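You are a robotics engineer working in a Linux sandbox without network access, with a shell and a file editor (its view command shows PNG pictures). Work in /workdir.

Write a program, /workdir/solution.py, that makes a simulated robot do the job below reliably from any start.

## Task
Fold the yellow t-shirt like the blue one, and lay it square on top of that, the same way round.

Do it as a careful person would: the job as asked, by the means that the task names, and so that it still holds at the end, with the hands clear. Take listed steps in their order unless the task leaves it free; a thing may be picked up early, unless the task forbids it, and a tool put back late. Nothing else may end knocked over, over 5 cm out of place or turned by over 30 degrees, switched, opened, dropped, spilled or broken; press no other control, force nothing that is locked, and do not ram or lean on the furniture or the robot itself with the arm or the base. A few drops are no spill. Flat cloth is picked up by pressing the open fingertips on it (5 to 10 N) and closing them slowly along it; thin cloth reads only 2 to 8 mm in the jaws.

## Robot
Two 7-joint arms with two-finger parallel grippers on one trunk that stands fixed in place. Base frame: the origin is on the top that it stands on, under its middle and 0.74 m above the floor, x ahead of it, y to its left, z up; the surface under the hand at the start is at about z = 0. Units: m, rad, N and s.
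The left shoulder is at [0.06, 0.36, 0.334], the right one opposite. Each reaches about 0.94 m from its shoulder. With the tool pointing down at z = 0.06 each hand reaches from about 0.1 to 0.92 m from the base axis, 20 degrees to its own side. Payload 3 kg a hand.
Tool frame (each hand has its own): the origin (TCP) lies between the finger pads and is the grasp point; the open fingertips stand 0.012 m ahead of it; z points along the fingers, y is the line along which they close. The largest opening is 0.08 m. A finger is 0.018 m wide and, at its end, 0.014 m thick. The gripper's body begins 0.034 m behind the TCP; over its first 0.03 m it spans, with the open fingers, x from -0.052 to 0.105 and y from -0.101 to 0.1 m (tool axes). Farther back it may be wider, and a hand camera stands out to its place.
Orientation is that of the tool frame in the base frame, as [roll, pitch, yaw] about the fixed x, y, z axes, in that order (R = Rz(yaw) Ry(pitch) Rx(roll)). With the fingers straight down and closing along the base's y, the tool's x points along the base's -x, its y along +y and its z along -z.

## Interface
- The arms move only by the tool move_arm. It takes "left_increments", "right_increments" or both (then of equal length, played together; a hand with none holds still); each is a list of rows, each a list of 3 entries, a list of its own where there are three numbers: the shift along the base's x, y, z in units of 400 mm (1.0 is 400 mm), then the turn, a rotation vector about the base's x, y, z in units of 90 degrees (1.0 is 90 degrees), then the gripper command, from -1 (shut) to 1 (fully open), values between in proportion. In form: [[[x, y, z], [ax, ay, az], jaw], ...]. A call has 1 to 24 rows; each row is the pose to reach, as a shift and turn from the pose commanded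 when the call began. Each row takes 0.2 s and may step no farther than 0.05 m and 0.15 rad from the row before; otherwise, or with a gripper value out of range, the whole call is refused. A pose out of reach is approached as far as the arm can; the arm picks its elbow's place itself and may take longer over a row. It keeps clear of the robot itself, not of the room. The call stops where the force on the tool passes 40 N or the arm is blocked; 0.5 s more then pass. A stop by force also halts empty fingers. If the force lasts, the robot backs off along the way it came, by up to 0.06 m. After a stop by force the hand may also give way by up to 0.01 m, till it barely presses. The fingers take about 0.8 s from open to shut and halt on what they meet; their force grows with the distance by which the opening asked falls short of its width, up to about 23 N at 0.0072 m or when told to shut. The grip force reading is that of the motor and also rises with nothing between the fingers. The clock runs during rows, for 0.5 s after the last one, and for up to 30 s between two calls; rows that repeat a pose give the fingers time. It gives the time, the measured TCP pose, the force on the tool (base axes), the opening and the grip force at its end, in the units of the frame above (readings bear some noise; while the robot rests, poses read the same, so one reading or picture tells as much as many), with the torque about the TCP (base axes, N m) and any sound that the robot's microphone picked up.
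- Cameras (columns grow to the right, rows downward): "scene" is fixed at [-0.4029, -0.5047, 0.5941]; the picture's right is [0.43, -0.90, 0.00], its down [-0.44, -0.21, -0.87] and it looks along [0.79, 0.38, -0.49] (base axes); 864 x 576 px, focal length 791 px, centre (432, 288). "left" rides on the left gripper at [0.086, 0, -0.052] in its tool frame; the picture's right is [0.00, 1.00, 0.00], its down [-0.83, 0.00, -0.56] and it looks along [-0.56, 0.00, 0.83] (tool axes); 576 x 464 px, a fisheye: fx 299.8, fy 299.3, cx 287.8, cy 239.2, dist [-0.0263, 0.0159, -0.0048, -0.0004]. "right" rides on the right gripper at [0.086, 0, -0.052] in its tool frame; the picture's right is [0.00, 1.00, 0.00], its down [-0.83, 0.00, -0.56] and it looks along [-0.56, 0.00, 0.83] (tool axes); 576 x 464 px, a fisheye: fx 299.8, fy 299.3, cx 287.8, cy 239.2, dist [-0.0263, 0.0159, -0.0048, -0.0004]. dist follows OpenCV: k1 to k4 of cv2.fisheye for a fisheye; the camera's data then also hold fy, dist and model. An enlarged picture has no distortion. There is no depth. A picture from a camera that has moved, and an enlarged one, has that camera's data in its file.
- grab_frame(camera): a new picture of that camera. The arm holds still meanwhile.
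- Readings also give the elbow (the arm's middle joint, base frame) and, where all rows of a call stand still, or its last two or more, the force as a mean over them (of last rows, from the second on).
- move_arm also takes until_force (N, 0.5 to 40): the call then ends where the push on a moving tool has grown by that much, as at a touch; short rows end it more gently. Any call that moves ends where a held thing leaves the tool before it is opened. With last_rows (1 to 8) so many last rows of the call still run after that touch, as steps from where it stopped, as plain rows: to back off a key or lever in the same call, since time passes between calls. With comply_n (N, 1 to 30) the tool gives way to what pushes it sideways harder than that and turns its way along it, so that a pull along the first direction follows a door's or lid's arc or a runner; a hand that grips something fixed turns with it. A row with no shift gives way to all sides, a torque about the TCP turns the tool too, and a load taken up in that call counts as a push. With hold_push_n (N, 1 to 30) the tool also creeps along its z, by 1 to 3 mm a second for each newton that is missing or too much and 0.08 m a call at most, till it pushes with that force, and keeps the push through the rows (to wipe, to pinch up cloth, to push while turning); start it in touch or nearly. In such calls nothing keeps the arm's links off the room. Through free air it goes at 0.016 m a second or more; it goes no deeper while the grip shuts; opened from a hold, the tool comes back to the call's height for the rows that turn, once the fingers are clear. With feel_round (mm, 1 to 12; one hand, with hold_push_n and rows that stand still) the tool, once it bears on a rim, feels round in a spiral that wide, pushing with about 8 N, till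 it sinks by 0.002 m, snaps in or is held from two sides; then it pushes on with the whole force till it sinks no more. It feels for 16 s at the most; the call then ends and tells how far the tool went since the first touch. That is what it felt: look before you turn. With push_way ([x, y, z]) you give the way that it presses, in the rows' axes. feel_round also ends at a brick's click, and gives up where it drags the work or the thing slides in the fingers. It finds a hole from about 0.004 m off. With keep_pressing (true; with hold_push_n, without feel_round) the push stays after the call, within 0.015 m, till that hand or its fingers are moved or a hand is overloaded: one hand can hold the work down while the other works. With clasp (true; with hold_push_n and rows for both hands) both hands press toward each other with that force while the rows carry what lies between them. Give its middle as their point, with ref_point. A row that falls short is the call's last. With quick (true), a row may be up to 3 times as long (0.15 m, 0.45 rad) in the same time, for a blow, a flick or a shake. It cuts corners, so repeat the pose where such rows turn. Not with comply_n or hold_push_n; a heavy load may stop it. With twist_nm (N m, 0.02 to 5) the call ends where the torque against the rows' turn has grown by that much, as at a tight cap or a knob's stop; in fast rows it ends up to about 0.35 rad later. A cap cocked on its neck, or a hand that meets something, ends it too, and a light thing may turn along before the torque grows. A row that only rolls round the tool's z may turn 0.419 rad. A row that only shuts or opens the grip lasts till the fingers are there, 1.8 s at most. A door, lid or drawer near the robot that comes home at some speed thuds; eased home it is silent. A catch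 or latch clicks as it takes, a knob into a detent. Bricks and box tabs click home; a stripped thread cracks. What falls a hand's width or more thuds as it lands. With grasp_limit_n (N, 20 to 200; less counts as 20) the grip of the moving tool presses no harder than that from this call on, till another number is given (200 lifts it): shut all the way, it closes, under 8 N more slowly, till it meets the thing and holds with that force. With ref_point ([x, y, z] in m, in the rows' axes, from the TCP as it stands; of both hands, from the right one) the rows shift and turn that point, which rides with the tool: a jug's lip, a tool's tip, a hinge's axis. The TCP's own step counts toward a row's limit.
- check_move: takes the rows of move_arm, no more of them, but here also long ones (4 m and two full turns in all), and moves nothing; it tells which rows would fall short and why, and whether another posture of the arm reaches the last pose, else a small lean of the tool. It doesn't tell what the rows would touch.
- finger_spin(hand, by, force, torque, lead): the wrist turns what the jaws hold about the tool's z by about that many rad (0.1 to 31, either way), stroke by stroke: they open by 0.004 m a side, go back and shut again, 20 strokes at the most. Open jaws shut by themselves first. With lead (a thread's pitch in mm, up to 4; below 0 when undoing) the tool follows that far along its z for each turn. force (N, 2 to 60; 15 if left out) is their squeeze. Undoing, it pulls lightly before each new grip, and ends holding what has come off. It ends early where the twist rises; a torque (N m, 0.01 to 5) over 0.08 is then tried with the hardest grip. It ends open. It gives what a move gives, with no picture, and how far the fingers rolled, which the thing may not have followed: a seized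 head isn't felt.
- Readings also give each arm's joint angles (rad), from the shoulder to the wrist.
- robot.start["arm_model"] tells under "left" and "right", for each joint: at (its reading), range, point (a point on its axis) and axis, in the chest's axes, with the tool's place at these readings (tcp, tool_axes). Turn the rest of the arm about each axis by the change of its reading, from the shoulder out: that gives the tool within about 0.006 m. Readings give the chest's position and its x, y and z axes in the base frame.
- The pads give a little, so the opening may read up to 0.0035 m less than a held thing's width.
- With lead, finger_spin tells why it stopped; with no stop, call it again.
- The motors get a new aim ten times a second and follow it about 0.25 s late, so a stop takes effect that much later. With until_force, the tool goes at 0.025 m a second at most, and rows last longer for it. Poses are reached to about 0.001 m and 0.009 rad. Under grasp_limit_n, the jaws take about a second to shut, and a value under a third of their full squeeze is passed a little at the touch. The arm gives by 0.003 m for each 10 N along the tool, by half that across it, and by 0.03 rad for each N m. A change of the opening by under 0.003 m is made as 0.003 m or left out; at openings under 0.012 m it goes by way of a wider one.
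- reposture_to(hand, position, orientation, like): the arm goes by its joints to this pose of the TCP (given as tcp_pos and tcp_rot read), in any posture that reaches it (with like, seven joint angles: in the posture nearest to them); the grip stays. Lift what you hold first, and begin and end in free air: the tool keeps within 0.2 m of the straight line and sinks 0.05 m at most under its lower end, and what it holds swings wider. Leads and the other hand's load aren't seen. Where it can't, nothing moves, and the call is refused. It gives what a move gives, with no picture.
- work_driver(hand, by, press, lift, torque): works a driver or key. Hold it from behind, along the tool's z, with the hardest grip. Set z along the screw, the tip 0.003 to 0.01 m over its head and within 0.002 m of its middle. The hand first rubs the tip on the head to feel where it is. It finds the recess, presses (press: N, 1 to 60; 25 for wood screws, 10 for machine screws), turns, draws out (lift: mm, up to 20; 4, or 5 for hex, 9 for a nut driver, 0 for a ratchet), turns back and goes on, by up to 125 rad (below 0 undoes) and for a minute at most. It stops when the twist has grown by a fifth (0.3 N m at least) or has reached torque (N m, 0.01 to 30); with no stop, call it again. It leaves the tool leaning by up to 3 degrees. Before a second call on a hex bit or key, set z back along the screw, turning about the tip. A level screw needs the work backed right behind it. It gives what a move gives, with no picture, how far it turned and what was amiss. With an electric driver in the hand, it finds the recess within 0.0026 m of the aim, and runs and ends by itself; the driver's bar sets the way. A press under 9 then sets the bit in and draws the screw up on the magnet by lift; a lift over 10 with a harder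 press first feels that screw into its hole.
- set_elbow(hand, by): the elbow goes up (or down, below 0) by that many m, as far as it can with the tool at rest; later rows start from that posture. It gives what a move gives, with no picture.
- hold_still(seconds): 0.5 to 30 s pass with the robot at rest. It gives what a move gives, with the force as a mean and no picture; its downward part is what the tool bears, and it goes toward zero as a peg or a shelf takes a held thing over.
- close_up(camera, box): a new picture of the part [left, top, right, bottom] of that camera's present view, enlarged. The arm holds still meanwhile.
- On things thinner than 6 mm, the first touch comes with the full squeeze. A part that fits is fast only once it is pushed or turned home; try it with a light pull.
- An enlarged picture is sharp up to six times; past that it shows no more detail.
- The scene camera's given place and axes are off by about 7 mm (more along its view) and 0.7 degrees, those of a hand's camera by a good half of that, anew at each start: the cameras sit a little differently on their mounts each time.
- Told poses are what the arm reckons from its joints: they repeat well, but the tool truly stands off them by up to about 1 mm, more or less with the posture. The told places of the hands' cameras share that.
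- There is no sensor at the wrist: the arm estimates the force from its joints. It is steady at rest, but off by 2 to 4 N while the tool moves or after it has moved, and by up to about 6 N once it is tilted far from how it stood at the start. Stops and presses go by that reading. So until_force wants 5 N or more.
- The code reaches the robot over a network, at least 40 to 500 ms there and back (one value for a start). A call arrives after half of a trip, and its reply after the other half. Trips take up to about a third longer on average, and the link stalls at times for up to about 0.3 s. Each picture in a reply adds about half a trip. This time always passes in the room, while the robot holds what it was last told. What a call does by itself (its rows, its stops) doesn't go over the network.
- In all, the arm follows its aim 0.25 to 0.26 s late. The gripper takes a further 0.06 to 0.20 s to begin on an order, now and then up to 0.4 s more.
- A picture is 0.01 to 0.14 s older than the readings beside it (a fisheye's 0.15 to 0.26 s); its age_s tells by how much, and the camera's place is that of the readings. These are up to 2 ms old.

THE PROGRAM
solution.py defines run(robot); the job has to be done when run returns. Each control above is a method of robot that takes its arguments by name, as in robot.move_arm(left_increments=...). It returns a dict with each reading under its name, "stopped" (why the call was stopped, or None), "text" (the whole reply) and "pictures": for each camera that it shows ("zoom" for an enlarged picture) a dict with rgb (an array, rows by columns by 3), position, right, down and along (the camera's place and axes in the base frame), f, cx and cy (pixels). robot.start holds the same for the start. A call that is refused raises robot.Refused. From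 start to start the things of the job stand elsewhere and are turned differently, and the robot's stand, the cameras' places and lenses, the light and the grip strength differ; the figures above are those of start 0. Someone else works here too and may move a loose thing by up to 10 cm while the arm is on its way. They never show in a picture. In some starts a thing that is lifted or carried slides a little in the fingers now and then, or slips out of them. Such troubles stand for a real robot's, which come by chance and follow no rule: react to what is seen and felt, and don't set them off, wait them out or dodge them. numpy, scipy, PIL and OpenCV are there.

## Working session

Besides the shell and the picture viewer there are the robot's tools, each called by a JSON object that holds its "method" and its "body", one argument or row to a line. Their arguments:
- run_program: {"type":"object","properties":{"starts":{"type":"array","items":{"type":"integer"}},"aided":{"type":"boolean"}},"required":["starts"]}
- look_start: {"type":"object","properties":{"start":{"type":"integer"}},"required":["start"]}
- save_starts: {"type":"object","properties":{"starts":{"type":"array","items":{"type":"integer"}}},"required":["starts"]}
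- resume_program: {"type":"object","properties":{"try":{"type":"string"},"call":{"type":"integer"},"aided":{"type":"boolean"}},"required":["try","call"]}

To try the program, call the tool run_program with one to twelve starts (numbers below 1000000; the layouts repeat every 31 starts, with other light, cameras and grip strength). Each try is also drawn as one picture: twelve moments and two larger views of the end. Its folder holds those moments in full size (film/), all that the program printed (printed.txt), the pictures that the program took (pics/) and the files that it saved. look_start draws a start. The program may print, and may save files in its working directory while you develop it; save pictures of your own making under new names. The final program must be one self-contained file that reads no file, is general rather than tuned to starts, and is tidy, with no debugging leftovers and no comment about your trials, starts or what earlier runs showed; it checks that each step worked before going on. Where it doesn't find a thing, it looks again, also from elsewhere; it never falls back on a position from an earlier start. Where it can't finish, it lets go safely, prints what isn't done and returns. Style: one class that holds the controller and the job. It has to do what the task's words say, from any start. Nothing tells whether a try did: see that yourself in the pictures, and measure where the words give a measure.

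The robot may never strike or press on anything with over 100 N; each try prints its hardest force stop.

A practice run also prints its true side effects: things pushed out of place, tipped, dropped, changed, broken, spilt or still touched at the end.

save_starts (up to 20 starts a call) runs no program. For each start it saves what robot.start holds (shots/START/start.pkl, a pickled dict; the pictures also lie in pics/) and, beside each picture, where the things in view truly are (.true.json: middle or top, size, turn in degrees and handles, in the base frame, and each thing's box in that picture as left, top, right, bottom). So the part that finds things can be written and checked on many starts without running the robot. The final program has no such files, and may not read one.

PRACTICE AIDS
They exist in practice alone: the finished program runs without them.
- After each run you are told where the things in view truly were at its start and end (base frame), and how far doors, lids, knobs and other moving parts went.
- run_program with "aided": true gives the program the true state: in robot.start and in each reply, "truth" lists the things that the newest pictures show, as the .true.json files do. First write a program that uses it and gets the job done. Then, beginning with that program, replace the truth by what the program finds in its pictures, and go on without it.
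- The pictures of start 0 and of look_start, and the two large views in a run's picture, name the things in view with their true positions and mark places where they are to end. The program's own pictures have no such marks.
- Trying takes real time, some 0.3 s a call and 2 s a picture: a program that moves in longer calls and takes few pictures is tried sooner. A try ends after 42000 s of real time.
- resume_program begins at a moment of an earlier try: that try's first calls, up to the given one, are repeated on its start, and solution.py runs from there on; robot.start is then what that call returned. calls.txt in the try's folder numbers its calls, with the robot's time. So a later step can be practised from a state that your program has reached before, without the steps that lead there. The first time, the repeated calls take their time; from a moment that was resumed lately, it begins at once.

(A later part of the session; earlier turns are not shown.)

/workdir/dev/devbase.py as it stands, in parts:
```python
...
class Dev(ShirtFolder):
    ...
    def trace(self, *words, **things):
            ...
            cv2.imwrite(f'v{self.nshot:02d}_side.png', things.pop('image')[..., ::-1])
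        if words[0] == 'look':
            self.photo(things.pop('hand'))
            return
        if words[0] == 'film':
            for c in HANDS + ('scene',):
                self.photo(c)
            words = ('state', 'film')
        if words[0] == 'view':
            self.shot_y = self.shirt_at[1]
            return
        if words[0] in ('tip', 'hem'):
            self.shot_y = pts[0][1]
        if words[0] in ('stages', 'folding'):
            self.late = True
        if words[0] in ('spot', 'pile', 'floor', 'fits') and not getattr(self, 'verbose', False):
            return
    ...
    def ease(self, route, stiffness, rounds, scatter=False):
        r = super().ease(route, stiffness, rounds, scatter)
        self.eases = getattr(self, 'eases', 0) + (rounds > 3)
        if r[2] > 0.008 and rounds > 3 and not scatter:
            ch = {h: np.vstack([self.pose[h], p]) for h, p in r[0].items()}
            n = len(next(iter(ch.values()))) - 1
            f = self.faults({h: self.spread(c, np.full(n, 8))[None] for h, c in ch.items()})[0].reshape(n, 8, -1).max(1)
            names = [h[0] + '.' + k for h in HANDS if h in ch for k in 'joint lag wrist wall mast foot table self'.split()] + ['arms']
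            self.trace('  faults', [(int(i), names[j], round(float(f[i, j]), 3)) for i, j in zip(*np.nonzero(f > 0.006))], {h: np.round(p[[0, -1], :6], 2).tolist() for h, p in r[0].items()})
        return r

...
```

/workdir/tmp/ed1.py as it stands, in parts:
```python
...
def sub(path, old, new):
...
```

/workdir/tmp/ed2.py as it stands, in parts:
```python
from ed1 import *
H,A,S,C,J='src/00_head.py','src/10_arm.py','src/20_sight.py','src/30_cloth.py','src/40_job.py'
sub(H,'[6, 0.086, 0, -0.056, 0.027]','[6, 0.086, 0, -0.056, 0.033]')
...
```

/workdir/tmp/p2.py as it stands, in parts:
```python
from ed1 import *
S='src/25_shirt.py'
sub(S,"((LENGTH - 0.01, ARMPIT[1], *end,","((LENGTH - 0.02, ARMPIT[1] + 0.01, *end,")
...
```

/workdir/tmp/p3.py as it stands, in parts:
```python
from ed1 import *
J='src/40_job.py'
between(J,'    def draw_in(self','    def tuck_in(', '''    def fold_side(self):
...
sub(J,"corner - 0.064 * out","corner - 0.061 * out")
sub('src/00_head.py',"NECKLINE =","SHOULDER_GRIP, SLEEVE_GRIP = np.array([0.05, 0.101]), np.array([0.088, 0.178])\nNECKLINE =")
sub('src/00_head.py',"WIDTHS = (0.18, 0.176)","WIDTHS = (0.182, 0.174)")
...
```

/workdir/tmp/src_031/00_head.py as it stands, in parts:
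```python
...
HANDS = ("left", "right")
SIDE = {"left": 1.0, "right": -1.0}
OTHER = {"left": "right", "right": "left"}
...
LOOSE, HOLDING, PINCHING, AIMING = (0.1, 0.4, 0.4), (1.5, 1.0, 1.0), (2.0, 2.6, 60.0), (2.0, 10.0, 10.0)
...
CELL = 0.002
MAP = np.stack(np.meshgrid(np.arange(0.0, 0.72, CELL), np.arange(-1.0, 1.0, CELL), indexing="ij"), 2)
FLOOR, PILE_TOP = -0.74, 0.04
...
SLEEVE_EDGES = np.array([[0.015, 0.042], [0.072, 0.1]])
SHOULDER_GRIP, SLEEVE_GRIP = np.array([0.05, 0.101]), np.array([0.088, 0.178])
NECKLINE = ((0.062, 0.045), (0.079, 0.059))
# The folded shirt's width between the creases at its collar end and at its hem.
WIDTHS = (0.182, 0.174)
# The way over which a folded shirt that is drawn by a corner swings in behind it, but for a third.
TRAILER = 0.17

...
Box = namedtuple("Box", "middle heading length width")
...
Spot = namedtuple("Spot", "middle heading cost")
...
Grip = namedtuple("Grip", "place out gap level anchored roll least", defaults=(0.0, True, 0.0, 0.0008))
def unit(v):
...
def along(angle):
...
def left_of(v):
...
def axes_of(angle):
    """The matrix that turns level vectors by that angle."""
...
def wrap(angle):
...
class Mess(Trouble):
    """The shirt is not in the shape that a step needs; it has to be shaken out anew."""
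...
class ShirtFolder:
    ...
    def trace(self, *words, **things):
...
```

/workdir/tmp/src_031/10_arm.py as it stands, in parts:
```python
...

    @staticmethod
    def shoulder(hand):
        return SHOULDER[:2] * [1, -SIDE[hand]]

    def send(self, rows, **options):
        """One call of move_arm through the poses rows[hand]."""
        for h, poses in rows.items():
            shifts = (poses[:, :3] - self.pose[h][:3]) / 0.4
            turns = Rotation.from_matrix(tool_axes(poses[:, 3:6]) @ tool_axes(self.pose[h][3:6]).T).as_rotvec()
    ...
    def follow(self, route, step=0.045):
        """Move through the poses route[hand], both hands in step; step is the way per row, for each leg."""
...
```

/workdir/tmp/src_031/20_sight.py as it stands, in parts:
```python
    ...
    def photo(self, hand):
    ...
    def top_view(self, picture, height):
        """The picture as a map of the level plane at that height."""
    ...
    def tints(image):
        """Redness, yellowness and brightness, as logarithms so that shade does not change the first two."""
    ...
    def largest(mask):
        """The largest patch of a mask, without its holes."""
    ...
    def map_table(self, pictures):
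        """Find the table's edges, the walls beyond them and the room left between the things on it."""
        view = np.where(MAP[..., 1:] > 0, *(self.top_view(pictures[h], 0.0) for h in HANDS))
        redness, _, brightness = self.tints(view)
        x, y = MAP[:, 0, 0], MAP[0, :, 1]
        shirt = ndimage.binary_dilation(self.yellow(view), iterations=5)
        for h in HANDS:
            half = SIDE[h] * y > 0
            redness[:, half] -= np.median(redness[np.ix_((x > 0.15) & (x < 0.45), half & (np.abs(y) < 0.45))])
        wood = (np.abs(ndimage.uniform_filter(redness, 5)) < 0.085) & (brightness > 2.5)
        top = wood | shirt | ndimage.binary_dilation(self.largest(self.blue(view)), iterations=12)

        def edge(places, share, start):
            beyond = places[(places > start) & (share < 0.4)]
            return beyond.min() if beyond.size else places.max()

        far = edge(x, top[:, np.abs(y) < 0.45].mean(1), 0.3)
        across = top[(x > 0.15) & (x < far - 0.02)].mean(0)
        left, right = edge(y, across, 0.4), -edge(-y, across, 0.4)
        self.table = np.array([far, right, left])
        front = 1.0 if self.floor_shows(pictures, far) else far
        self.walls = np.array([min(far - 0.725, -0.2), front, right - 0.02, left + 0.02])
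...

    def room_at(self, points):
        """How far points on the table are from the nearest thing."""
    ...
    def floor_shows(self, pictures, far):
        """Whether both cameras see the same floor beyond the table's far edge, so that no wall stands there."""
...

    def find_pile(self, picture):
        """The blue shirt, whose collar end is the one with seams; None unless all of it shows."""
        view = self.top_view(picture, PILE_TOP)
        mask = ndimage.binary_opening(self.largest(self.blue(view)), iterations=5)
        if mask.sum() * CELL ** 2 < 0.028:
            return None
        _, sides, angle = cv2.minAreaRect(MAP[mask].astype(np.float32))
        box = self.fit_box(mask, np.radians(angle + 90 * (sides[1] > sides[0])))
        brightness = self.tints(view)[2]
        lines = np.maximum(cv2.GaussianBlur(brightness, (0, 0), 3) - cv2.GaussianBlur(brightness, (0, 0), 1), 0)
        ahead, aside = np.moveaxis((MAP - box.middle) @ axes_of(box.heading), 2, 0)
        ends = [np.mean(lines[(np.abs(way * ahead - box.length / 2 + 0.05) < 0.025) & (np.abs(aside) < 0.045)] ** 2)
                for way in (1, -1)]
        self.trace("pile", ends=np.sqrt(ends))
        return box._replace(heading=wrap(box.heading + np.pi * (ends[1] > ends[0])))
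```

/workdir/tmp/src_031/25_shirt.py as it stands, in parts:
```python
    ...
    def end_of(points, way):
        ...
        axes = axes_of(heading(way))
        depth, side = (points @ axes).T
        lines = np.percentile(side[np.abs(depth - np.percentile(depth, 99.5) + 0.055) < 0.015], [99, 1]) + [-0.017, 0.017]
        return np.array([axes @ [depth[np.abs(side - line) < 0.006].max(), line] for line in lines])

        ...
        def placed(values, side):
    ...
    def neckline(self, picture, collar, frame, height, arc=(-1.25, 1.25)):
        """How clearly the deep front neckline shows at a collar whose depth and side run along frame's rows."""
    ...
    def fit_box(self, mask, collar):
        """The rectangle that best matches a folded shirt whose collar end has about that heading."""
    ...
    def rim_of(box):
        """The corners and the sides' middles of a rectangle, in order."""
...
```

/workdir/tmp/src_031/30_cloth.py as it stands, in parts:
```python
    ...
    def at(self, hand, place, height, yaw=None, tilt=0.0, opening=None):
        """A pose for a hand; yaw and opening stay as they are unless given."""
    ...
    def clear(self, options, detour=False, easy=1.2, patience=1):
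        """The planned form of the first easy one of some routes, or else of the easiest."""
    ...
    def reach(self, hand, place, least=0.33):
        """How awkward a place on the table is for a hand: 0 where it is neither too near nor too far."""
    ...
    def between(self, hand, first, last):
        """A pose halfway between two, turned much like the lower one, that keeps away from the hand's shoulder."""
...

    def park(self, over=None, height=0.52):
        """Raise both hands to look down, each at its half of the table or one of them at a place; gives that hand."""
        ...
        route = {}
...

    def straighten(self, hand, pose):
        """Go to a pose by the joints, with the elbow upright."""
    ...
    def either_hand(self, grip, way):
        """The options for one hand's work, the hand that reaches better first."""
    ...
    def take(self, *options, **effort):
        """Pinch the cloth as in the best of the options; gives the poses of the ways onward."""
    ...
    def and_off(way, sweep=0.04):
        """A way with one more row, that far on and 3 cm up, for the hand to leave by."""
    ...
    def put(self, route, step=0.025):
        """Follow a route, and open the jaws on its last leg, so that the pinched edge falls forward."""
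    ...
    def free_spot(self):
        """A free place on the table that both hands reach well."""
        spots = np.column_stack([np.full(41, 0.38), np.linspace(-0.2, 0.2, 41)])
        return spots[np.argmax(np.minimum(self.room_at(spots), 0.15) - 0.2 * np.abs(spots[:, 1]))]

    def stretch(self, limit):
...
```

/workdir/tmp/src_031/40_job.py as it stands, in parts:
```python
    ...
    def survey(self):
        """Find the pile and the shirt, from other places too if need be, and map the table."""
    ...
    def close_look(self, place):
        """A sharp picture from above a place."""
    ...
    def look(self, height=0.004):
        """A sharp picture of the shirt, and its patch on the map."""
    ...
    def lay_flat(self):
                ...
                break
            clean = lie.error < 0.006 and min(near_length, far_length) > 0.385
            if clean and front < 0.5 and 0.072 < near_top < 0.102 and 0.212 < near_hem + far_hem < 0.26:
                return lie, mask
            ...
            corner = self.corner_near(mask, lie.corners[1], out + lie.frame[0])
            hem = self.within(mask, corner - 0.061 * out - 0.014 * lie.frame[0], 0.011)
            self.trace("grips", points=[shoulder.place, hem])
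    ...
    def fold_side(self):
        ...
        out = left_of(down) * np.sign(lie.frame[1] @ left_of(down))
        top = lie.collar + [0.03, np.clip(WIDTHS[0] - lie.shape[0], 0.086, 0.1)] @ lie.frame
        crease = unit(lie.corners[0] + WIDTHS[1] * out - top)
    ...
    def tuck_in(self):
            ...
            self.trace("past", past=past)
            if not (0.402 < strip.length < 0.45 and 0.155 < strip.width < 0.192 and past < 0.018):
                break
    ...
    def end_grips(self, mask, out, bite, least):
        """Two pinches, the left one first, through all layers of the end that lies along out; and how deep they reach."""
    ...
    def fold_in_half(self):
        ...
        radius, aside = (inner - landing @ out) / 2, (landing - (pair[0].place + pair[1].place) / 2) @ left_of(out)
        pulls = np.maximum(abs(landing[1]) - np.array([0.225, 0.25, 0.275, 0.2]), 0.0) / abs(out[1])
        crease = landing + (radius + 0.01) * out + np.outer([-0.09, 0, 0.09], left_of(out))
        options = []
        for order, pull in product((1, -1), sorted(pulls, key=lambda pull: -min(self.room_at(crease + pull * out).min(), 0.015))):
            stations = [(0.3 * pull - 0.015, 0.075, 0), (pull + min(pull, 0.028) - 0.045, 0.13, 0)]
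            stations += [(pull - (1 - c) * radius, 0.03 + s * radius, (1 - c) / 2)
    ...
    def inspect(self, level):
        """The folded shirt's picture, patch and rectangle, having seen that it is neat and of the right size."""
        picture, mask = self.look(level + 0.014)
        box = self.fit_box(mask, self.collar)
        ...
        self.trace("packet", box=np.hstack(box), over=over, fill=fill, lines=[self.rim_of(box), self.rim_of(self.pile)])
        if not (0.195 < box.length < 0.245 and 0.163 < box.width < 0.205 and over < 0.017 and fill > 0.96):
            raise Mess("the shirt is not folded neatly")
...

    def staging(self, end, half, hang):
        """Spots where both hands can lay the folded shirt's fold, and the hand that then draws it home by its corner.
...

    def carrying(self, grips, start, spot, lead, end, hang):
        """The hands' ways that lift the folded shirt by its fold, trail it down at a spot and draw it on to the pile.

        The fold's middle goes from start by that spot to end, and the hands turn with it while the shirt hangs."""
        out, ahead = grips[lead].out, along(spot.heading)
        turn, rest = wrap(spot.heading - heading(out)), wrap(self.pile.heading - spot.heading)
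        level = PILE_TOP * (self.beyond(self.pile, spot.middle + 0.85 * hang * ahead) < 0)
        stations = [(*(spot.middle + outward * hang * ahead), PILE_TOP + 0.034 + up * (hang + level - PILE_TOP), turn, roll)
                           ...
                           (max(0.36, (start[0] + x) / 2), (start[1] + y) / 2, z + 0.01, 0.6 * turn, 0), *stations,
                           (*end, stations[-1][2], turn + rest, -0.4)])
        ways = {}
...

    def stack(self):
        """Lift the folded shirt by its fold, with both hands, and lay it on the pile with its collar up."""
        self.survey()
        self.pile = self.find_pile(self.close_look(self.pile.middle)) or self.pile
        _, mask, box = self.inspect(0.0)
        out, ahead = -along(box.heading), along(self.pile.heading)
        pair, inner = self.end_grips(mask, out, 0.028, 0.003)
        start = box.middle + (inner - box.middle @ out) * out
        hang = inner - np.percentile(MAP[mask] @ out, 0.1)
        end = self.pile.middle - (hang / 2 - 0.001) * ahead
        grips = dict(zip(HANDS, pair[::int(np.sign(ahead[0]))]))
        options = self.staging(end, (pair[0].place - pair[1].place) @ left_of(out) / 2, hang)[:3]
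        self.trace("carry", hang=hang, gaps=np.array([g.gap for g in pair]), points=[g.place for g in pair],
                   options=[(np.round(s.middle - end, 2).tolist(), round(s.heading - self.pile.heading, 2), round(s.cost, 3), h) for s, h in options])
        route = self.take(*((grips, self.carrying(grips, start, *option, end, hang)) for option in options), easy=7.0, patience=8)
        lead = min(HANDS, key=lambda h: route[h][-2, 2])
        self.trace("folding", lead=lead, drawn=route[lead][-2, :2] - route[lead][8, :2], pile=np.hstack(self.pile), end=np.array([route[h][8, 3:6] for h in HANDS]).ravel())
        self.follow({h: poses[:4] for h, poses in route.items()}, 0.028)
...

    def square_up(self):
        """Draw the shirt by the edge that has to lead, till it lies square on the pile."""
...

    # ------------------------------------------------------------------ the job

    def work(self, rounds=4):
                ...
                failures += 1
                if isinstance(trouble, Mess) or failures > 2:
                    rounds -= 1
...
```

```bash
cd /workdir; sed -n '/ 280.3 .* carry/,/folding/p' runs/032_start31/log.txt | sed "s/{'left.*//" | cut -c1-260 | awk 'NR<40 || /plan/'
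```

```text
 280.3  1659 carry hang=0.18 gaps=[0.04  0.036] options=[([0.21, 0.18], np.float64(0.41), np.float64(0.065), 'right'), ([0.22, 0.17], np.float64(0.67), np.float64(0.088), 'right'), ([0.0, 0.0], np.float64(0.0), np.float64(0.402), 'left')]
 280.3  1664   faults [(0, 'r.lag', 0.014), (1, 'l.self', 0.008), (1, 'r.wrist', 0.024), (1, 'r.table', 0.01), (2, 'l.foot', 0.021), (2, 'l.self', 0.039), (2, 'r.wrist', 0.032), (2, 'r.table', 0.01), (3, 'l.foot', 0.011), (3, 'l.self', 0.035), (3, 'r.wrist', 0
 280.3  1667   faults [(1, 'l.self', 0.01), (2, 'l.foot', 0.014), (2, 'l.self', 0.019), (2, 'r.wrist', 0.081), (2, 'r.table', 0.012), (3, 'l.foot', 0.009), (3, 'l.self', 0.015), (3, 'r.wrist', 0.063), (3, 'r.table', 0.009), (4, 'r.table', 0.014), (7, 'r.lag', 
 280.3  1671   faults [(0, 'r.lag', 0.014), (1, 'l.self', 0.015), (1, 'r.joint', 0.056), (1, 'r.wrist', 0.062), (1, 'r.table', 0.061), (2, 'l.joint', 0.05), (2, 'l.foot', 0.017), (2, 'l.self', 0.041), (2, 'r.wrist', 0.084), (2, 'r.table', 0.146), (3, 'l.joint'
 280.3  1675   faults [(0, 'l.joint', 0.011), (0, 'l.lag', 0.063), (0, 'l.wrist', 0.028), (0, 'r.table', 0.029), (1, 'l.joint', 0.007), (1, 'l.lag', 0.015), (1, 'r.joint', 0.013), (1, 'r.table', 0.052), (2, 'l.joint', 0.033), (2, 'l.self', 0.013), (2, 'r.mast'
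 280.3  1767 plan cost=78.507 worst=0.034
 280.3  1773   faults [(1, 'l.self', 0.009), (1, 'r.wrist', 0.023), (1, 'r.table', 0.014), (2, 'l.foot', 0.02), (2, 'l.self', 0.04), (2, 'r.wrist', 0.031), (2, 'r.table', 0.007), (3, 'l.foot', 0.01), (3, 'l.self', 0.037), (3, 'r.wrist', 0.029), (3, 'r.table', 
 280.3  1776   faults [(0, 'r.joint', 0.013), (1, 'l.self', 0.007), (2, 'l.foot', 0.016), (2, 'l.self', 0.015), (2, 'r.wrist', 0.087), (2, 'r.table', 0.01), (3, 'l.foot', 0.01), (3, 'l.self', 0.012), (3, 'r.wrist', 0.069), (3, 'r.table', 0.009), (4, 'r.table',
 280.3  1780   faults [(1, 'r.joint', 0.086), (1, 'r.lag', 0.153), (1, 'r.wrist', 0.114), (1, 'r.table', 0.066), (2, 'l.joint', 0.043), (2, 'l.self', 0.027), (2, 'r.lag', 0.102), (2, 'r.wrist', 0.127), (2, 'r.table', 0.073), (3, 'l.joint', 0.069), (3, 'l.self'
 280.3  1783   faults [(1, 'r.joint', 0.011), (1, 'r.mast', 0.015), (1, 'r.table', 0.043), (2, 'l.self', 0.031), (2, 'r.mast', 0.022), (2, 'r.table', 0.074), (3, 'l.joint', 0.008), (3, 'l.self', 0.012), (3, 'r.mast', 0.012), (3, 'r.table', 0.022), (4, 'r.table
 280.3  1878 plan cost=66.654 worst=0.033
 280.3  1884   faults [(0, 'l.wrist', 0.016), (1, 'l.self', 0.046), (1, 'r.joint', 0.025), (1, 'r.mast', 0.008), (1, 'r.table', 0.133), (2, 'l.self', 0.038), (2, 'r.wrist', 0.093), (2, 'r.table', 0.133), (3, 'l.wrist', 0.237), (3, 'l.self', 0.028), (3, 'r.wris
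 280.3  1887   faults [(1, 'l.self', 0.006), (1, 'r.joint', 0.009), (1, 'r.wrist', 0.028), (2, 'l.foot', 0.025), (2, 'l.self', 0.033), (2, 'r.wrist', 0.034), (3, 'l.foot', 0.014), (3, 'l.self', 0.03), (3, 'r.wrist', 0.031), (4, 'r.lag', 0.043), (4, 'r.wrist', 
 280.3  1890   faults [(1, 'l.self', 0.032), (1, 'r.joint', 0.106), (1, 'r.wrist', 0.019), (1, 'r.table', 0.04), (2, 'l.joint', 0.011), (2, 'l.foot', 0.011), (2, 'l.self', 0.076), (2, 'r.wrist', 0.048), (2, 'r.table', 0.051), (3, 'l.joint', 0.008), (3, 'l.self
 280.3  1894   faults [(0, 'l.lag', 0.014), (0, 'l.self', 0.006), (0, 'r.joint', 0.013), (1, 'l.self', 0.073), (1, 'r.lag', 0.007), (1, 'r.wrist', 0.036), (1, 'r.foot', 0.02), (1, 'r.table', 0.077), (2, 'l.joint', 0.013), (2, 'l.self', 0.07), (2, 'r.wrist', 0.
 280.3  1989 plan cost=1263.205 worst=0.106
 280.3  1989 plan cost=0.024 worst=0.0
 313.1  2010   faults [(0, 'r.lag', 0.007), (1, 'l.self', 0.006), (1, 'r.wrist', 0.008), (2, 'l.foot', 0.017), (2, 'l.self', 0.033), (2, 'r.wrist', 0.038), (2, 'r.table', 0.011), (3, 'l.foot', 0.01), (3, 'l.self', 0.03), (3, 'r.wrist', 0.034), (3, 'r.table', 0
 313.1  2014   faults [(1, 'r.table', 0.007), (2, 'l.foot', 0.015), (2, 'l.self', 0.01), (2, 'r.joint', 0.013), (2, 'r.table', 0.089), (3, 'l.foot', 0.009), (3, 'r.table', 0.046), (4, 'l.self', 0.055), (4, 'r.table', 0.031), (5, 'l.self', 0.062), (5, 'r.joint'
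 313.1  2018   faults [(0, 'l.lag', 0.01), (0, 'l.self', 0.012), (0, 'r.joint', 0.016), (1, 'r.mast', 0.048), (1, 'r.table', 0.035), (2, 'l.joint', 0.058), (2, 'l.self', 0.053), (2, 'r.joint', 0.011), (2, 'r.mast', 0.05), (2, 'r.table', 0.11), (3, 'l.joint', 0
 313.1  2022   faults [(1, 'l.joint', 0.035), (1, 'l.lag', 0.011), (1, 'l.wrist', 0.025), (1, 'r.joint', 0.036), (1, 'r.table', 0.041), (2, 'l.joint', 0.036), (2, 'r.table', 0.045), (3, 'l.joint', 0.02), (3, 'r.table', 0.052), (4, 'l.joint', 0.01), (4, 'l.lag'
 313.1  2118 plan cost=71.362 worst=0.023
 313.1  2123   faults [(0, 'r.lag', 0.007), (1, 'l.wrist', 0.009), (1, 'r.wrist', 0.01), (2, 'l.foot', 0.019), (2, 'l.self', 0.032), (2, 'r.wrist', 0.037), (2, 'r.table', 0.009), (3, 'l.foot', 0.011), (3, 'l.self', 0.029), (3, 'r.wrist', 0.033), (3, 'r.table',
 313.1  2126   faults [(1, 'l.self', 0.012), (1, 'r.wrist', 0.007), (1, 'r.table', 0.012), (2, 'l.foot', 0.024), (2, 'l.self', 0.013), (2, 'r.wrist', 0.082), (2, 'r.table', 0.011), (3, 'l.foot', 0.017), (3, 'l.self', 0.012), (3, 'r.wrist', 0.064), (3, 'r.table
 313.1  2130   faults [(0, 'l.wrist', 0.015), (0, 'r.lag', 0.014), (0, 'r.table', 0.01), (1, 'l.joint', 0.007), (1, 'l.lag', 0.013), (1, 'l.self', 0.03), (1, 'r.joint', 0.038), (1, 'r.lag', 0.008), (1, 'r.wrist', 0.047), (1, 'r.table', 0.044), (2, 'l.joint', 0
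 313.1  2133   faults [(0, 'l.lag', 0.013), (0, 'l.wrist', 0.037), (0, 'r.joint', 0.01), (1, 'l.joint', 0.046), (1, 'l.lag', 0.007), (1, 'l.wrist', 0.027), (1, 'l.self', 0.023), (1, 'r.wrist', 0.007), (1, 'r.table', 0.115), (2, 'l.joint', 0.038), (2, 'l.self',
 313.1  2225 plan cost=55.766 worst=0.023
 313.1  2230   faults [(1, 'l.wrist', 0.015), (1, 'l.self', 0.016), (1, 'r.wrist', 0.01), (1, 'r.table', 0.025), (2, 'l.foot', 0.006), (2, 'l.self', 0.022), (2, 'r.wrist', 0.087), (2, 'r.table', 0.011), (3, 'l.self', 0.018), (3, 'r.wrist', 0.068), (3, 'r.table
 313.1  2233   faults [(0, 'r.lag', 0.048), (1, 'l.self', 0.014), (1, 'r.lag', 0.047), (1, 'r.wrist', 0.059), (2, 'l.foot', 0.012), (2, 'l.self', 0.041), (2, 'r.wrist', 0.058), (2, 'r.table', 0.031), (3, 'l.self', 0.037), (3, 'r.wrist', 0.03), (3, 'r.table', 0
 313.1  2237   faults [(0, 'l.lag', 0.007), (0, 'l.wrist', 0.024), (0, 'r.table', 0.051), (1, 'l.joint', 0.011), (1, 'l.self', 0.055), (1, 'r.wrist', 0.057), (1, 'r.table', 0.055), (2, 'l.joint', 0.026), (2, 'l.self', 0.083), (2, 'r.wrist', 0.068), (2, 'r.tabl
 313.1  2240   faults [(0, 'l.wrist', 0.024), (1, 'l.joint', 0.094), (1, 'l.lag', 0.107), (1, 'l.self', 0.041), (1, 'r.table', 0.105), (2, 'l.joint', 0.069), (2, 'l.self', 0.057), (2, 'r.wrist', 0.038), (2, 'r.table', 0.117), (3, 'l.joint', 0.021), (3, 'l.self
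 313.1  2333 plan cost=1140.716 worst=0.109
 313.1  2333 state TROUBLE stack no clear way for the arms l:[0.38  0.34  0.52  0.007 0.352 0.001] F[0.4, -1.8, 0.7] w=0.078 q=[0.1, -0.5, -0.0, 2.0, 0.0, 1.9, 0.1] r:[ 0.38  -0.34   0.52   0.002  0.353  0.002] F[2.3, -0.9, -2.4] w=0.0798 q=[-0.5, -0.5, 0.4, 2
 313.1  2350 survey table=[ 0.652 -0.92   0.476] walls=[-0.2    0.652 -0.94   0.496] pile=[ 0.229 -0.597  0.087  0.207  0.169] shirt=[0.349 0.153]
 313.1  2350 plan cost=0.032 worst=0.0
 347.0  2353 plan cost=0.032 worst=0.0
 350.7  2357 packet box=[0.351 0.155 1.526 0.206 0.176] over=0.007 fill=1.01
 350.7  2357 carry hang=0.181 gaps=[0.038 0.036] options=[([0.21, 0.18], np.float64(0.41), np.float64(0.065), 'right'), ([0.2, 0.17], np.float64(0.24), np.float64(0.089), 'right'), ([0.0, 0.0], np.float64(0.0), np.float64(0.404), 'left')]
 350.7  2362   faults [(0, 'r.lag', 0.015), (1, 'r.wrist', 0.012), (1, 'r.table', 0.015), (2, 'l.foot', 0.017), (2, 'l.self', 0.034), (2, 'r.wrist', 0.034), (2, 'r.table', 0.011), (3, 'l.foot', 0.011), (3, 'l.self', 0.03), (3, 'r.wrist', 0.031), (3, 'r.table',
 350.7  2452 plan cost=75.611 worst=0.035
 350.7  2471 plan cost=10.491 worst=0.007
```

```bash
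cd /workdir; cat tmp/ed1.py; cat dev/dryall.py; sed -i "s/'joint lag wrist wall mast foot table self'/'joint lag wall mast foot table self'/" dev/devbase.py
```

```text
import re
def sub(path, old, new):
    s = open(path).read()
    assert s.count(old) == 1, (path, old[:60], s.count(old))
    open(path, 'w').write(s.replace(old, new))
def between(path, start, end, new):
    s = open(path).read()
    i = s.index(start); j = s.index(end, i + 1) if end else len(s)
    open(path, 'w').write(s[:i] + new + s[j:])
"""kinematic dry run of the late stages on every layout with synthetic masks"""
import sys, os, time; sys.path[:0]=['/workdir/dev','/workdir']
import numpy as np, cv2
import solution as so; from mock import Mock
from solution import *
def poly(c):
    m=np.zeros(MAP.shape[:2],np.uint8); cv2.fillPoly(m,[np.round(((np.array(c)-MAP[0,0])/CELL)[:,::-1]).astype(np.int32)],1); return m>0
class S(getattr(so,os.environ.get('CLS','Dev'))):
    def peek(s,t): pass
    def shot(s,*a,**k): pass
    def look(s,height=0):
        s.park(MAP[s.mask].mean(0)); s.shirt_at=MAP[s.mask].mean(0); s.view=None; return None,s.mask
    def end_shift(s,*a): return np.zeros(2)
    def neckline(s,*a): return 0.1,np.zeros(2)
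    def blue_shows(s,side):
        s.park(s.pile.middle + axes_of(s.pile.heading) @ [0, side * 0.33], 0.3); return 1
    def follow(s,route,step=0.045):
        for p in route.values():
            low=p[p[:,2]<0.12]
            if len(low): s.tilt=max(getattr(s,'tilt',0),np.abs(low[:,4:6]).max())
        super().follow(route,step)
    def plan(s,*a,**k):
        s.cost,r=super().plan(*a,**k); return s.cost,r
    def clear(s,options,*a,**k):
        s.seen=[]
        try: r=super().clear(options,*a,**k)
        except NoWay: s.noway+=1; raise
        c,w=min(q for q in s.seen if q[1]<.02); s.note+=f' {c:.1f}'; s.worst=max(s.worst,w); s.top=max(getattr(s,'top',0),c); return r
    def trace(s,*w,**k):
        if w[0]=='plan': s.seen.append((k['cost'],k['worst']))
        if w[0]=='film': return
        if w[0]=='folding': s.note+=f" off {np.linalg.norm(k['off']):.3f} end {np.round(k['end'],1).tolist()} c {[round(float(c),1) for c,_ in s.seen]}"
        if w[0]=='stages': s.note+=f" st{np.round(k['best'],2).tolist()}"
        k.pop('view',None); super().trace(*w,**k)
only=os.environ.get('ONLY','')
for n in map(int,sys.argv[1:]):
    d=f'/workdir/tmp/dry_start{n}'; os.makedirs(d,exist_ok=True); os.chdir(d)
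    if os.path.exists('log.txt'): os.remove('log.txt')
    x=S(Mock(n)); x.noway=x.worst=0; x.note=''; x.survey()
    neck=int(os.environ.get('NECK',1)); (mid,ang,c)=x.side_spot(neck); c-=x.side_spot(-neck).cost; line=f'{n:2d} neck {neck} dc {c:.3f} spot {mid.round(2)} {ang:.2f}'
    if c>0.02: continue
    out=along(ang); down=-neck*left_of(out); fr=np.array([down,out]); collar=mid-0.233*down+0.088*out
    flat=np.array([(0.425,-.088),(0.425,.15),*x.far_sleeve(.15,0,1),(0.028,-.088)])
    x.mask=poly(collar+flat@fr)&(MAP[...,0]<x.table[0]+.015)
    def step(name,f):
        global line
        x.noway=x.worst=x.tilt=x.top=0; x.note=''; t=time.time()
        if only and name not in only: return True
        try: f(); ok=''
        except Trouble as e: ok=' FAIL '+str(e)
        line+=f" | {name}{x.note} cost {x.top:.1f} worst {x.worst*1e3:.0f} tilt {x.tilt:.2f} noway {x.noway} {time.time()-t:.0f}s{ok}" if (ok or x.noway or x.worst>.009 or x.tilt>.55 or name in ('half','stack')) else ''
        x.opening={h:.04 for h in HANDS}; x.read(x.robot.reply())
        return not ok
    step('side',x.fold_side)
    x.collar=heading(-down)
    x.mask=poly(collar+np.array([(0.42,-.087),(0.42,.089),(.028,.09),*COLLAR,(.028,-.088)])@fr)
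    step('half',x.fold_in_half)
    x.mask=poly(x.rim_of(Box(x.shirt_at,x.collar,.215,.185))); line+=f' at {x.shirt_at.round(2)}'
    step('stack',x.stack)
    step('sides',lambda: [x.blue_shows(k) for k in (1,-1)]+[x.park()])
    print(line,flush=True)
```

```bash
cd /workdir; cat > tmp/e33.py <<'E'
from ed1 import *
H,A,S,T,C,J=('src/'+f for f in ('00_head.py','10_arm.py','20_sight.py','25_shirt.py','30_cloth.py','40_job.py'))
sub(H,"np.array([0.05, 0.101])","np.array([0.05, 0.096])")
sub(H,"WIDTHS = (0.182, 0.174)","WIDTHS = (0.168, 0.16)")
sub(H,"TRAILER = 0.17","TRAILER = 0.2")
sub(S,"front = 1.0 if self.floor_shows(pictures, far) else far","front = 1.0 if far < 0.56 and self.floor_shows(pictures, far) else far")
between(S,"    def find_pile",None,'''    def find_pile(self, picture):
        """The rectangle round the blue shirt, whose collar end is the one with seams; None unless all of it shows."""
        view = self.top_view(picture, PILE_TOP - 0.004)
        whole = self.largest(self.blue(view))
        mask = ndimage.binary_opening(whole, iterations=5)
        if mask.sum() * CELL ** 2 < 0.03:
            return None
        _, sides, angle = cv2.minAreaRect(MAP[mask].astype(np.float32))
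        box = self.fit_box(mask, np.radians(angle + 90 * (sides[1] > sides[0])))
        brightness = self.tints(view)[2]
        lines = np.maximum(cv2.GaussianBlur(brightness, (0, 0), 3) - cv2.GaussianBlur(brightness, (0, 0), 1), 0)
        ahead, aside = np.moveaxis((MAP - box.middle) @ axes_of(box.heading), 2, 0)
        ends = [np.mean(lines[(np.abs(way * ahead - box.length / 2 + 0.05) < 0.025) & (np.abs(aside) < 0.045)] ** 2)
                for way in (1, -1)]
        self.trace("pile", ends=np.sqrt(ends))
        return self.bounds(whole & (self.beyond(box, MAP) < 0.014), wrap(box.heading + np.pi * (ends[1] > ends[0])))
''')
sub(T,"+ [-0.017, 0.017]","+ [-0.015, 0.015]")
sub(T,'''    @staticmethod
    def beyond(''','''    @staticmethod
    def bounds(mask, angle):
        """The least rectangle with that heading that holds a patch."""
        low, high = np.percentile(MAP[mask] @ axes_of(angle), [0.03, 99.97], axis=0)
        return Box(axes_of(angle) @ (low + high) / 2, angle, *(high - low))

    @staticmethod
    def beyond(''')
between(C,"    def park(","    def straighten",'''    def parking(self, places, levels):
        """Routes that raise the hands to look down at places: both at once, or either of them first."""
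        route = {}
        for h, pose in self.pose.items():
            risen = np.r_[pose[:2], max(pose[2], min(pose[2] + 0.05, 0.14)), pose[3:]]
            end = self.at(h, places[h], levels[h], yaw=0.0, tilt=0.87 - levels[h], opening=0.08)
            if np.abs(end - pose).max() > 0.025:
                route[h] = [risen, self.between(h, risen, end), end]
        options = [(route, [HOLDING, LOOSE, AIMING])]
        if len(route) == 2:
            options += [({h: poses[:1] * 2 + poses[1:] if h == late else poses + poses[-1:] for h, poses in route.items()},
                         [HOLDING, LOOSE, LOOSE, AIMING]) for late in HANDS]
        return options

    def park(self, over=None, height=0.52):
        """Raise both hands to look down, each at its half of the table or one of them at a place; gives that hand."""
        low, high = self.walls[2:] + [0.19, -0.19]
        places, near = {h: (0.38, np.clip(0.34 * SIDE[h], low, high)) for h in HANDS}, None
        if over is not None:
            near = HANDS[int(over[1] < np.clip(0, low + 0.42, high - 0.42))]
            places[near] = (np.clip(over[0] + 0.03, 0.36, 0.42), np.clip(over[1], low, high))
            places[OTHER[near]] = (0.38, np.clip(-SIDE[near] * max(0.34, 0.42 - SIDE[near] * over[1]), low, high))
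        for attempt in range(3):
            options = self.parking(places, {h: height if h == near else 0.52 for h in HANDS})
            try:
                if options[0][0]:
                    self.follow(self.clear(options, patience=1 + 2 * attempt))
                break
            except NoWay:
                if attempt == 2:
                    raise
                self.free_arms()
        for h in HANDS:
            if abs(self.state[h + "_joint angles"][2]) > 0.5:
                self.straighten(h, self.pose[h])
        return near

    def free_arms(self):
        """Bring each hand by itself, turned as it may, to open air in front of its shoulder."""
        for h in sorted(HANDS, key=lambda h: -self.pose[h][2]):
            ends = [self.at(h, (x, y * SIDE[h]), z) for x, y, z in product((0.38, 0.3), (0.22, 0.32), (0.4, 0.25))]
            try:
                self.follow(self.clear([({h: [self.at(h, self.pose[h], max(self.pose[h][2], 0.12)), end]}, [LOOSE] * 2)
                                        for end in ends]))
                self.straighten(h, self.pose[h])
            except NoWay:
                pass

''')
sub(C,'''        spots = np.column_stack([np.full(41, 0.38), np.linspace(-0.2, 0.2, 41)])
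        return spots[np.argmax(np.minimum(self.room_at(spots), 0.15) - 0.2 * np.abs(spots[:, 1]))]''',
'''        spots = np.column_stack([np.full(41, 0.38), np.linspace(-0.2, 0.2, 41)])
        middle = np.clip(0, *(self.walls[2:] + [0.55, -0.55]))
        return spots[np.argmax(np.minimum(self.room_at(spots), 0.15) - 0.2 * np.abs(spots[:, 1] - middle))]''')
sub(J,"min(near_length, far_length) > 0.385","min(near_length, far_length) > 0.408")
sub(J,"0.072 < near_top < 0.102 and 0.212 < near_hem + far_hem < 0.26","0.072 < near_top < 0.097 and 0.205 < near_hem + far_hem < 0.25")
sub(J,"corner - 0.061 * out","corner - 0.07 * out")
sub(J,"np.clip(WIDTHS[0] - lie.shape[0], 0.086, 0.1)","np.clip(WIDTHS[0] - lie.shape[0], 0.077, 0.088)")
sub(J,"0.155 < strip.width < 0.192","0.15 < strip.width < 0.184")
sub(J,'''        pulls = np.maximum(abs(landing[1]) - np.array([0.225, 0.25, 0.275, 0.2]), 0.0) / abs(out[1])
        crease = landing + (radius + 0.01) * out + np.outer([-0.09, 0, 0.09], left_of(out))
        options = []
        for order, pull in product((1, -1), sorted(pulls, key=lambda pull: -min(self.room_at(crease + pull * out).min(), 0.015))):
''','''        pulls = np.maximum(abs(landing[1]) - np.array([0.175, 0.21, 0.245, 0.275]), 0.0) / abs(out[1])
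        crease = landing + (radius + 0.01) * out + np.outer([-0.09, 0, 0.09], left_of(out))
        rooms = {pull: min(self.room_at(crease + pull * out).min(), 0.025) for pull in pulls}
        options = []
        for order, pull in product((1, -1), [pull for pull, room in rooms.items() if room > max(rooms.values()) - 0.01]):
''')
sub(J,"0.163 < box.width < 0.205 and over < 0.017","0.155 < box.width < 0.193 and over < 0.015")
sub(J,"picture, mask = self.look(level + 0.014)","picture, mask = self.look(level + 0.01)")
between(J,"    def staging","    def carrying",'''    def staging(self, half, hang):
        """Spots where both hands can lay the folded shirt's fold, each with the hand that then draws it home by its
        corner, and where the fold's middle is to come.

        A shirt drawn by a corner swings in behind it, as a trailer does, and is pulled a little longer."""
        length, swing, miss = (g.ravel() for g in np.meshgrid(np.arange(0, 0.41, 0.02), np.linspace(-1.2, 1.2, 25),
                                                              np.linspace(-0.3, 0.3, 13)))
        unswung = 2 * np.arctan(np.tan(swing / 2) * np.exp(-length / TRAILER))
        final, found = self.pile.heading + miss, []
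        angle = final + swing - unswung
        ends = self.placed(self.pile.middle, final, (0.004 - hang / 2, 0)) + 0.017 * (length > 0)[:, None] * along(final).T
        sides = {h: SIDE[h] * half * np.sign(np.cos(self.pile.heading)) for h in HANDS}
        for lead in HANDS:
            goals = self.placed(ends, final, (0, sides[lead]))
            corners = goals + length[:, None] * along(final - np.arctan2(sides[lead], hang / 2) - unswung).T
            middles = self.placed(corners, angle, (0, -sides[lead]))
            cost = 0.03 * (length > 0) + 0.1 * length + 0.02 * swing ** 2 + 0.4 * np.abs(miss) + self.reach(lead, goals, 0.24)
            cost += middles[:, 0] < ends[:, 0] - 0.01
            for h in HANDS:
                low, high = (self.placed(middles, angle, (ahead, sides[h])) for ahead in (0, 1.2 * hang))
                cost += self.reach(h, low, 0.3) + self.reach(h, high, 0.0)
                cost += 2 * np.maximum(0, high[:, 0] - min(self.walls[1] - 0.05, self.table[0]))
            for best in np.argsort(cost)[[0, 40]]:
                found.append((Spot(middles[best], angle[best], cost[best]), lead, Spot(ends[best], final[best], 0.0)))
        return sorted(found, key=lambda option: option[0].cost)

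''')
sub(J,'''        The fold's middle goes from start by that spot to end, and''','''        The fold's middle goes from start by that spot to the spot end, and''')
sub(J,"wrap(self.pile.heading - spot.heading)\n","wrap(end.heading - spot.heading)\n")
sub(J,"(*end, stations[-1][2], turn + rest, -0.4)","(*end.middle, stations[-1][2], turn + rest, -0.4)")
between(J,"    def stack","        lead = min(HANDS",'''    def stack(self):
        """Lift the folded shirt by its fold, with both hands, and lay it on the pile with its collar up."""
        self.survey()
        if self.beyond(self.pile, self.shirt_at) < 0:
            return
        self.pile = self.find_pile(self.close_look(self.pile.middle)) or self.pile
        _, mask, box = self.inspect(0.0)
        out = -along(box.heading)
        pair, inner = self.end_grips(mask, out, 0.028, 0.003)
        start = box.middle + (inner - box.middle @ out) * out + [0.005, 0]
        hang = inner - np.percentile(MAP[mask] @ out, 0.1)
        grips = dict(zip(HANDS, pair[::int(np.sign(np.cos(self.pile.heading)))]))
        options = self.staging((pair[0].place - pair[1].place) @ left_of(out) / 2, hang)[:3]
        self.trace("carry", hang=hang, gaps=np.array([g.gap for g in pair]), points=[g.place for g in pair],
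                   options=[(np.round(np.r_[s.middle - e.middle, s.heading - e.heading, e.heading - self.pile.heading, s.cost], 2).tolist(), h) for s, h, e in options])
        route = self.take(*((grips, self.carrying(grips, start, *option, hang)) for option in options), easy=7.0, patience=8)
''')
between(J,"    def square_up","    # ------------------------------------------------------------------ the job",'''    def off_edges(self, mask):
        """How far the shirt would have to shift to lie on the pile's middle, and the most by which their edges differ."""
        box = self.bounds(mask, self.pile.heading)
        shift = self.pile.middle - box.middle
        return shift, np.max(np.abs(shift @ axes_of(box.heading)) + np.abs(np.subtract(box[2:], self.pile[2:])) / 2)

    def square_up(self):
        """Draw the shirt by the edge that has to lead, if it does not lie square on the pile."""
        for _ in range(2):
            _, mask = self.look(PILE_TOP + 0.005)
            shift, miss = self.off_edges(mask)
            middle, turn = self.pile.middle - shift, wrap(self.pile.heading - self.fit_box(mask, self.collar).heading)
            self.trace("square", miss=miss, shift=shift @ axes_of(self.pile.heading), turn=turn, lines=[self.rim_of(self.bounds(mask, self.pile.heading)), self.rim_of(self.pile)])
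            if miss < 0.019 or not 0.006 < np.linalg.norm(shift) < 0.06:
                return
            out, points = unit(shift), MAP[mask]
            aside = np.clip(-turn * 0.006 / np.linalg.norm(shift), -0.06, 0.06)
            points = points[np.abs((points - middle) @ left_of(out) - aside) < 0.006]
            grip = Grip(points[np.argmax(points @ out)] - 0.01 * out, out, 0.044, PILE_TOP + 0.004, True, 0.16, 0.002)
            held = grip.place - 0.022 * out
            home = self.pile.middle + axes_of(turn) @ (held - middle) + 0.005 * out
            way = self.and_off([(*(held + share * (home - held)), PILE_TOP + 0.03, share * turn) for share in (0.1, 0.5, 1.0)])
            self.trace("pull", points=[grip.place, home])
            self.put(self.take(*self.either_hand(grip, way)), 0.015)

    def check(self):
        """See that the shirt lies smooth and square on the blue one, with its collar showing in the middle."""
        picture, mask, box = self.inspect(PILE_TOP - 0.005)
        view, frame = self.top_view(picture, PILE_TOP), -axes_of(box.heading).T
        tips = box.middle + np.percentile((MAP[mask] - box.middle) @ frame[0], 0.1) * frame[0]
        front, offset = self.neckline(picture, tips - 0.016 * frame[0], frame, PILE_TOP + 0.014)
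        shading = np.hypot(*np.gradient(cv2.GaussianBlur(self.tints(view)[2], (0, 0), 2)))
        rough = shading[ndimage.binary_erosion(mask, iterations=8) & ((MAP - tips) @ frame[0] > 0.075)].mean()
        blue = ndimage.binary_opening(self.blue(view), iterations=1) & (self.beyond(self.pile, MAP) < 0.05)
        bare = self.beyond(self.bounds(mask, self.pile.heading), MAP[blue]).max(initial=0)
        miss, turn = self.off_edges(mask)[1], wrap(box.heading - self.pile.heading)
        self.trace("check", front=front, offset=offset, bare=bare, rough=rough * 10, miss=miss, turn=turn, size=np.array(self.bounds(mask, box.heading)[2:]))
        if front < 0.4 or abs(offset[1]) > 0.018:
            raise Mess("the collar does not show in the middle")
        if rough > 0.015:
            raise Mess("the shirt does not lie smooth")
        if bare > 0.017 or miss > 0.021 or abs(turn) > 0.17:
            raise Mess("the shirt does not lie square on the pile")

''')
sub(J,"failures > 2","failures > 3")
sub('dev/devbase.py',"        if words[0] == 'view':","""        if words[0] == 'check':
            for side in (1, -1):
                try:
                    self.photo(self.park(self.pile.middle + axes_of(self.pile.heading) @ [0, side * 0.3], 0.3))
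                except Trouble:
                    pass
        if words[0] == 'view':""")
E
PYTHONPATH=tmp python tmp/e33.py && dev/build.sh dev/e12.py; cat dev/stage.py dev/pileerr.py
```

```text
import sys; sys.path[:0]=['/workdir/dev','/workdir']
from carry import *
for n in map(int,sys.argv[1:]):
    x=S(Mock(n)); x.survey()
    end=x.pile.middle-0.093*along(x.pile.heading)
    print(n,x.pile.middle,round(x.pile.heading,2),x.table[0].round(2),[(np.round(s.middle - end, 2).tolist(), round(float(s.heading - x.pile.heading), 2), round(float(s.cost), 3), h[0]) for s, h in x.staging(end,0.073,0.187)])
import sys,glob,json; sys.path[:0]=['/workdir/dev','/workdir']
from carry import *
import vis
np.set_printoptions(precision=3)
for n in map(int,sys.argv[1:]):
    x=S(Mock(n)); T={}
    for f in glob.glob(f'/workdir/shots/{n}/pics/*.true.json'):
        for t in json.load(open(f))['things']:
            if 'blue' in t['name']: T=t
    if not T: continue
    out=[]
    for h in HANDS:
        p=x.find_pile(vis.load(f'/workdir/surv/{n}/{h}.png'))
        if p and abs(p.middle[1]-0.34*SIDE[h])<0.35: out.append(f"{h} {(np.array(T['centre'][:2])-p.middle)@axes_of(p.heading)} {wrap(np.radians(T['yaw']+90)-p.heading):+.3f} {p.length:.3f} {p.width:.3f}")
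    print(n,*out)
```

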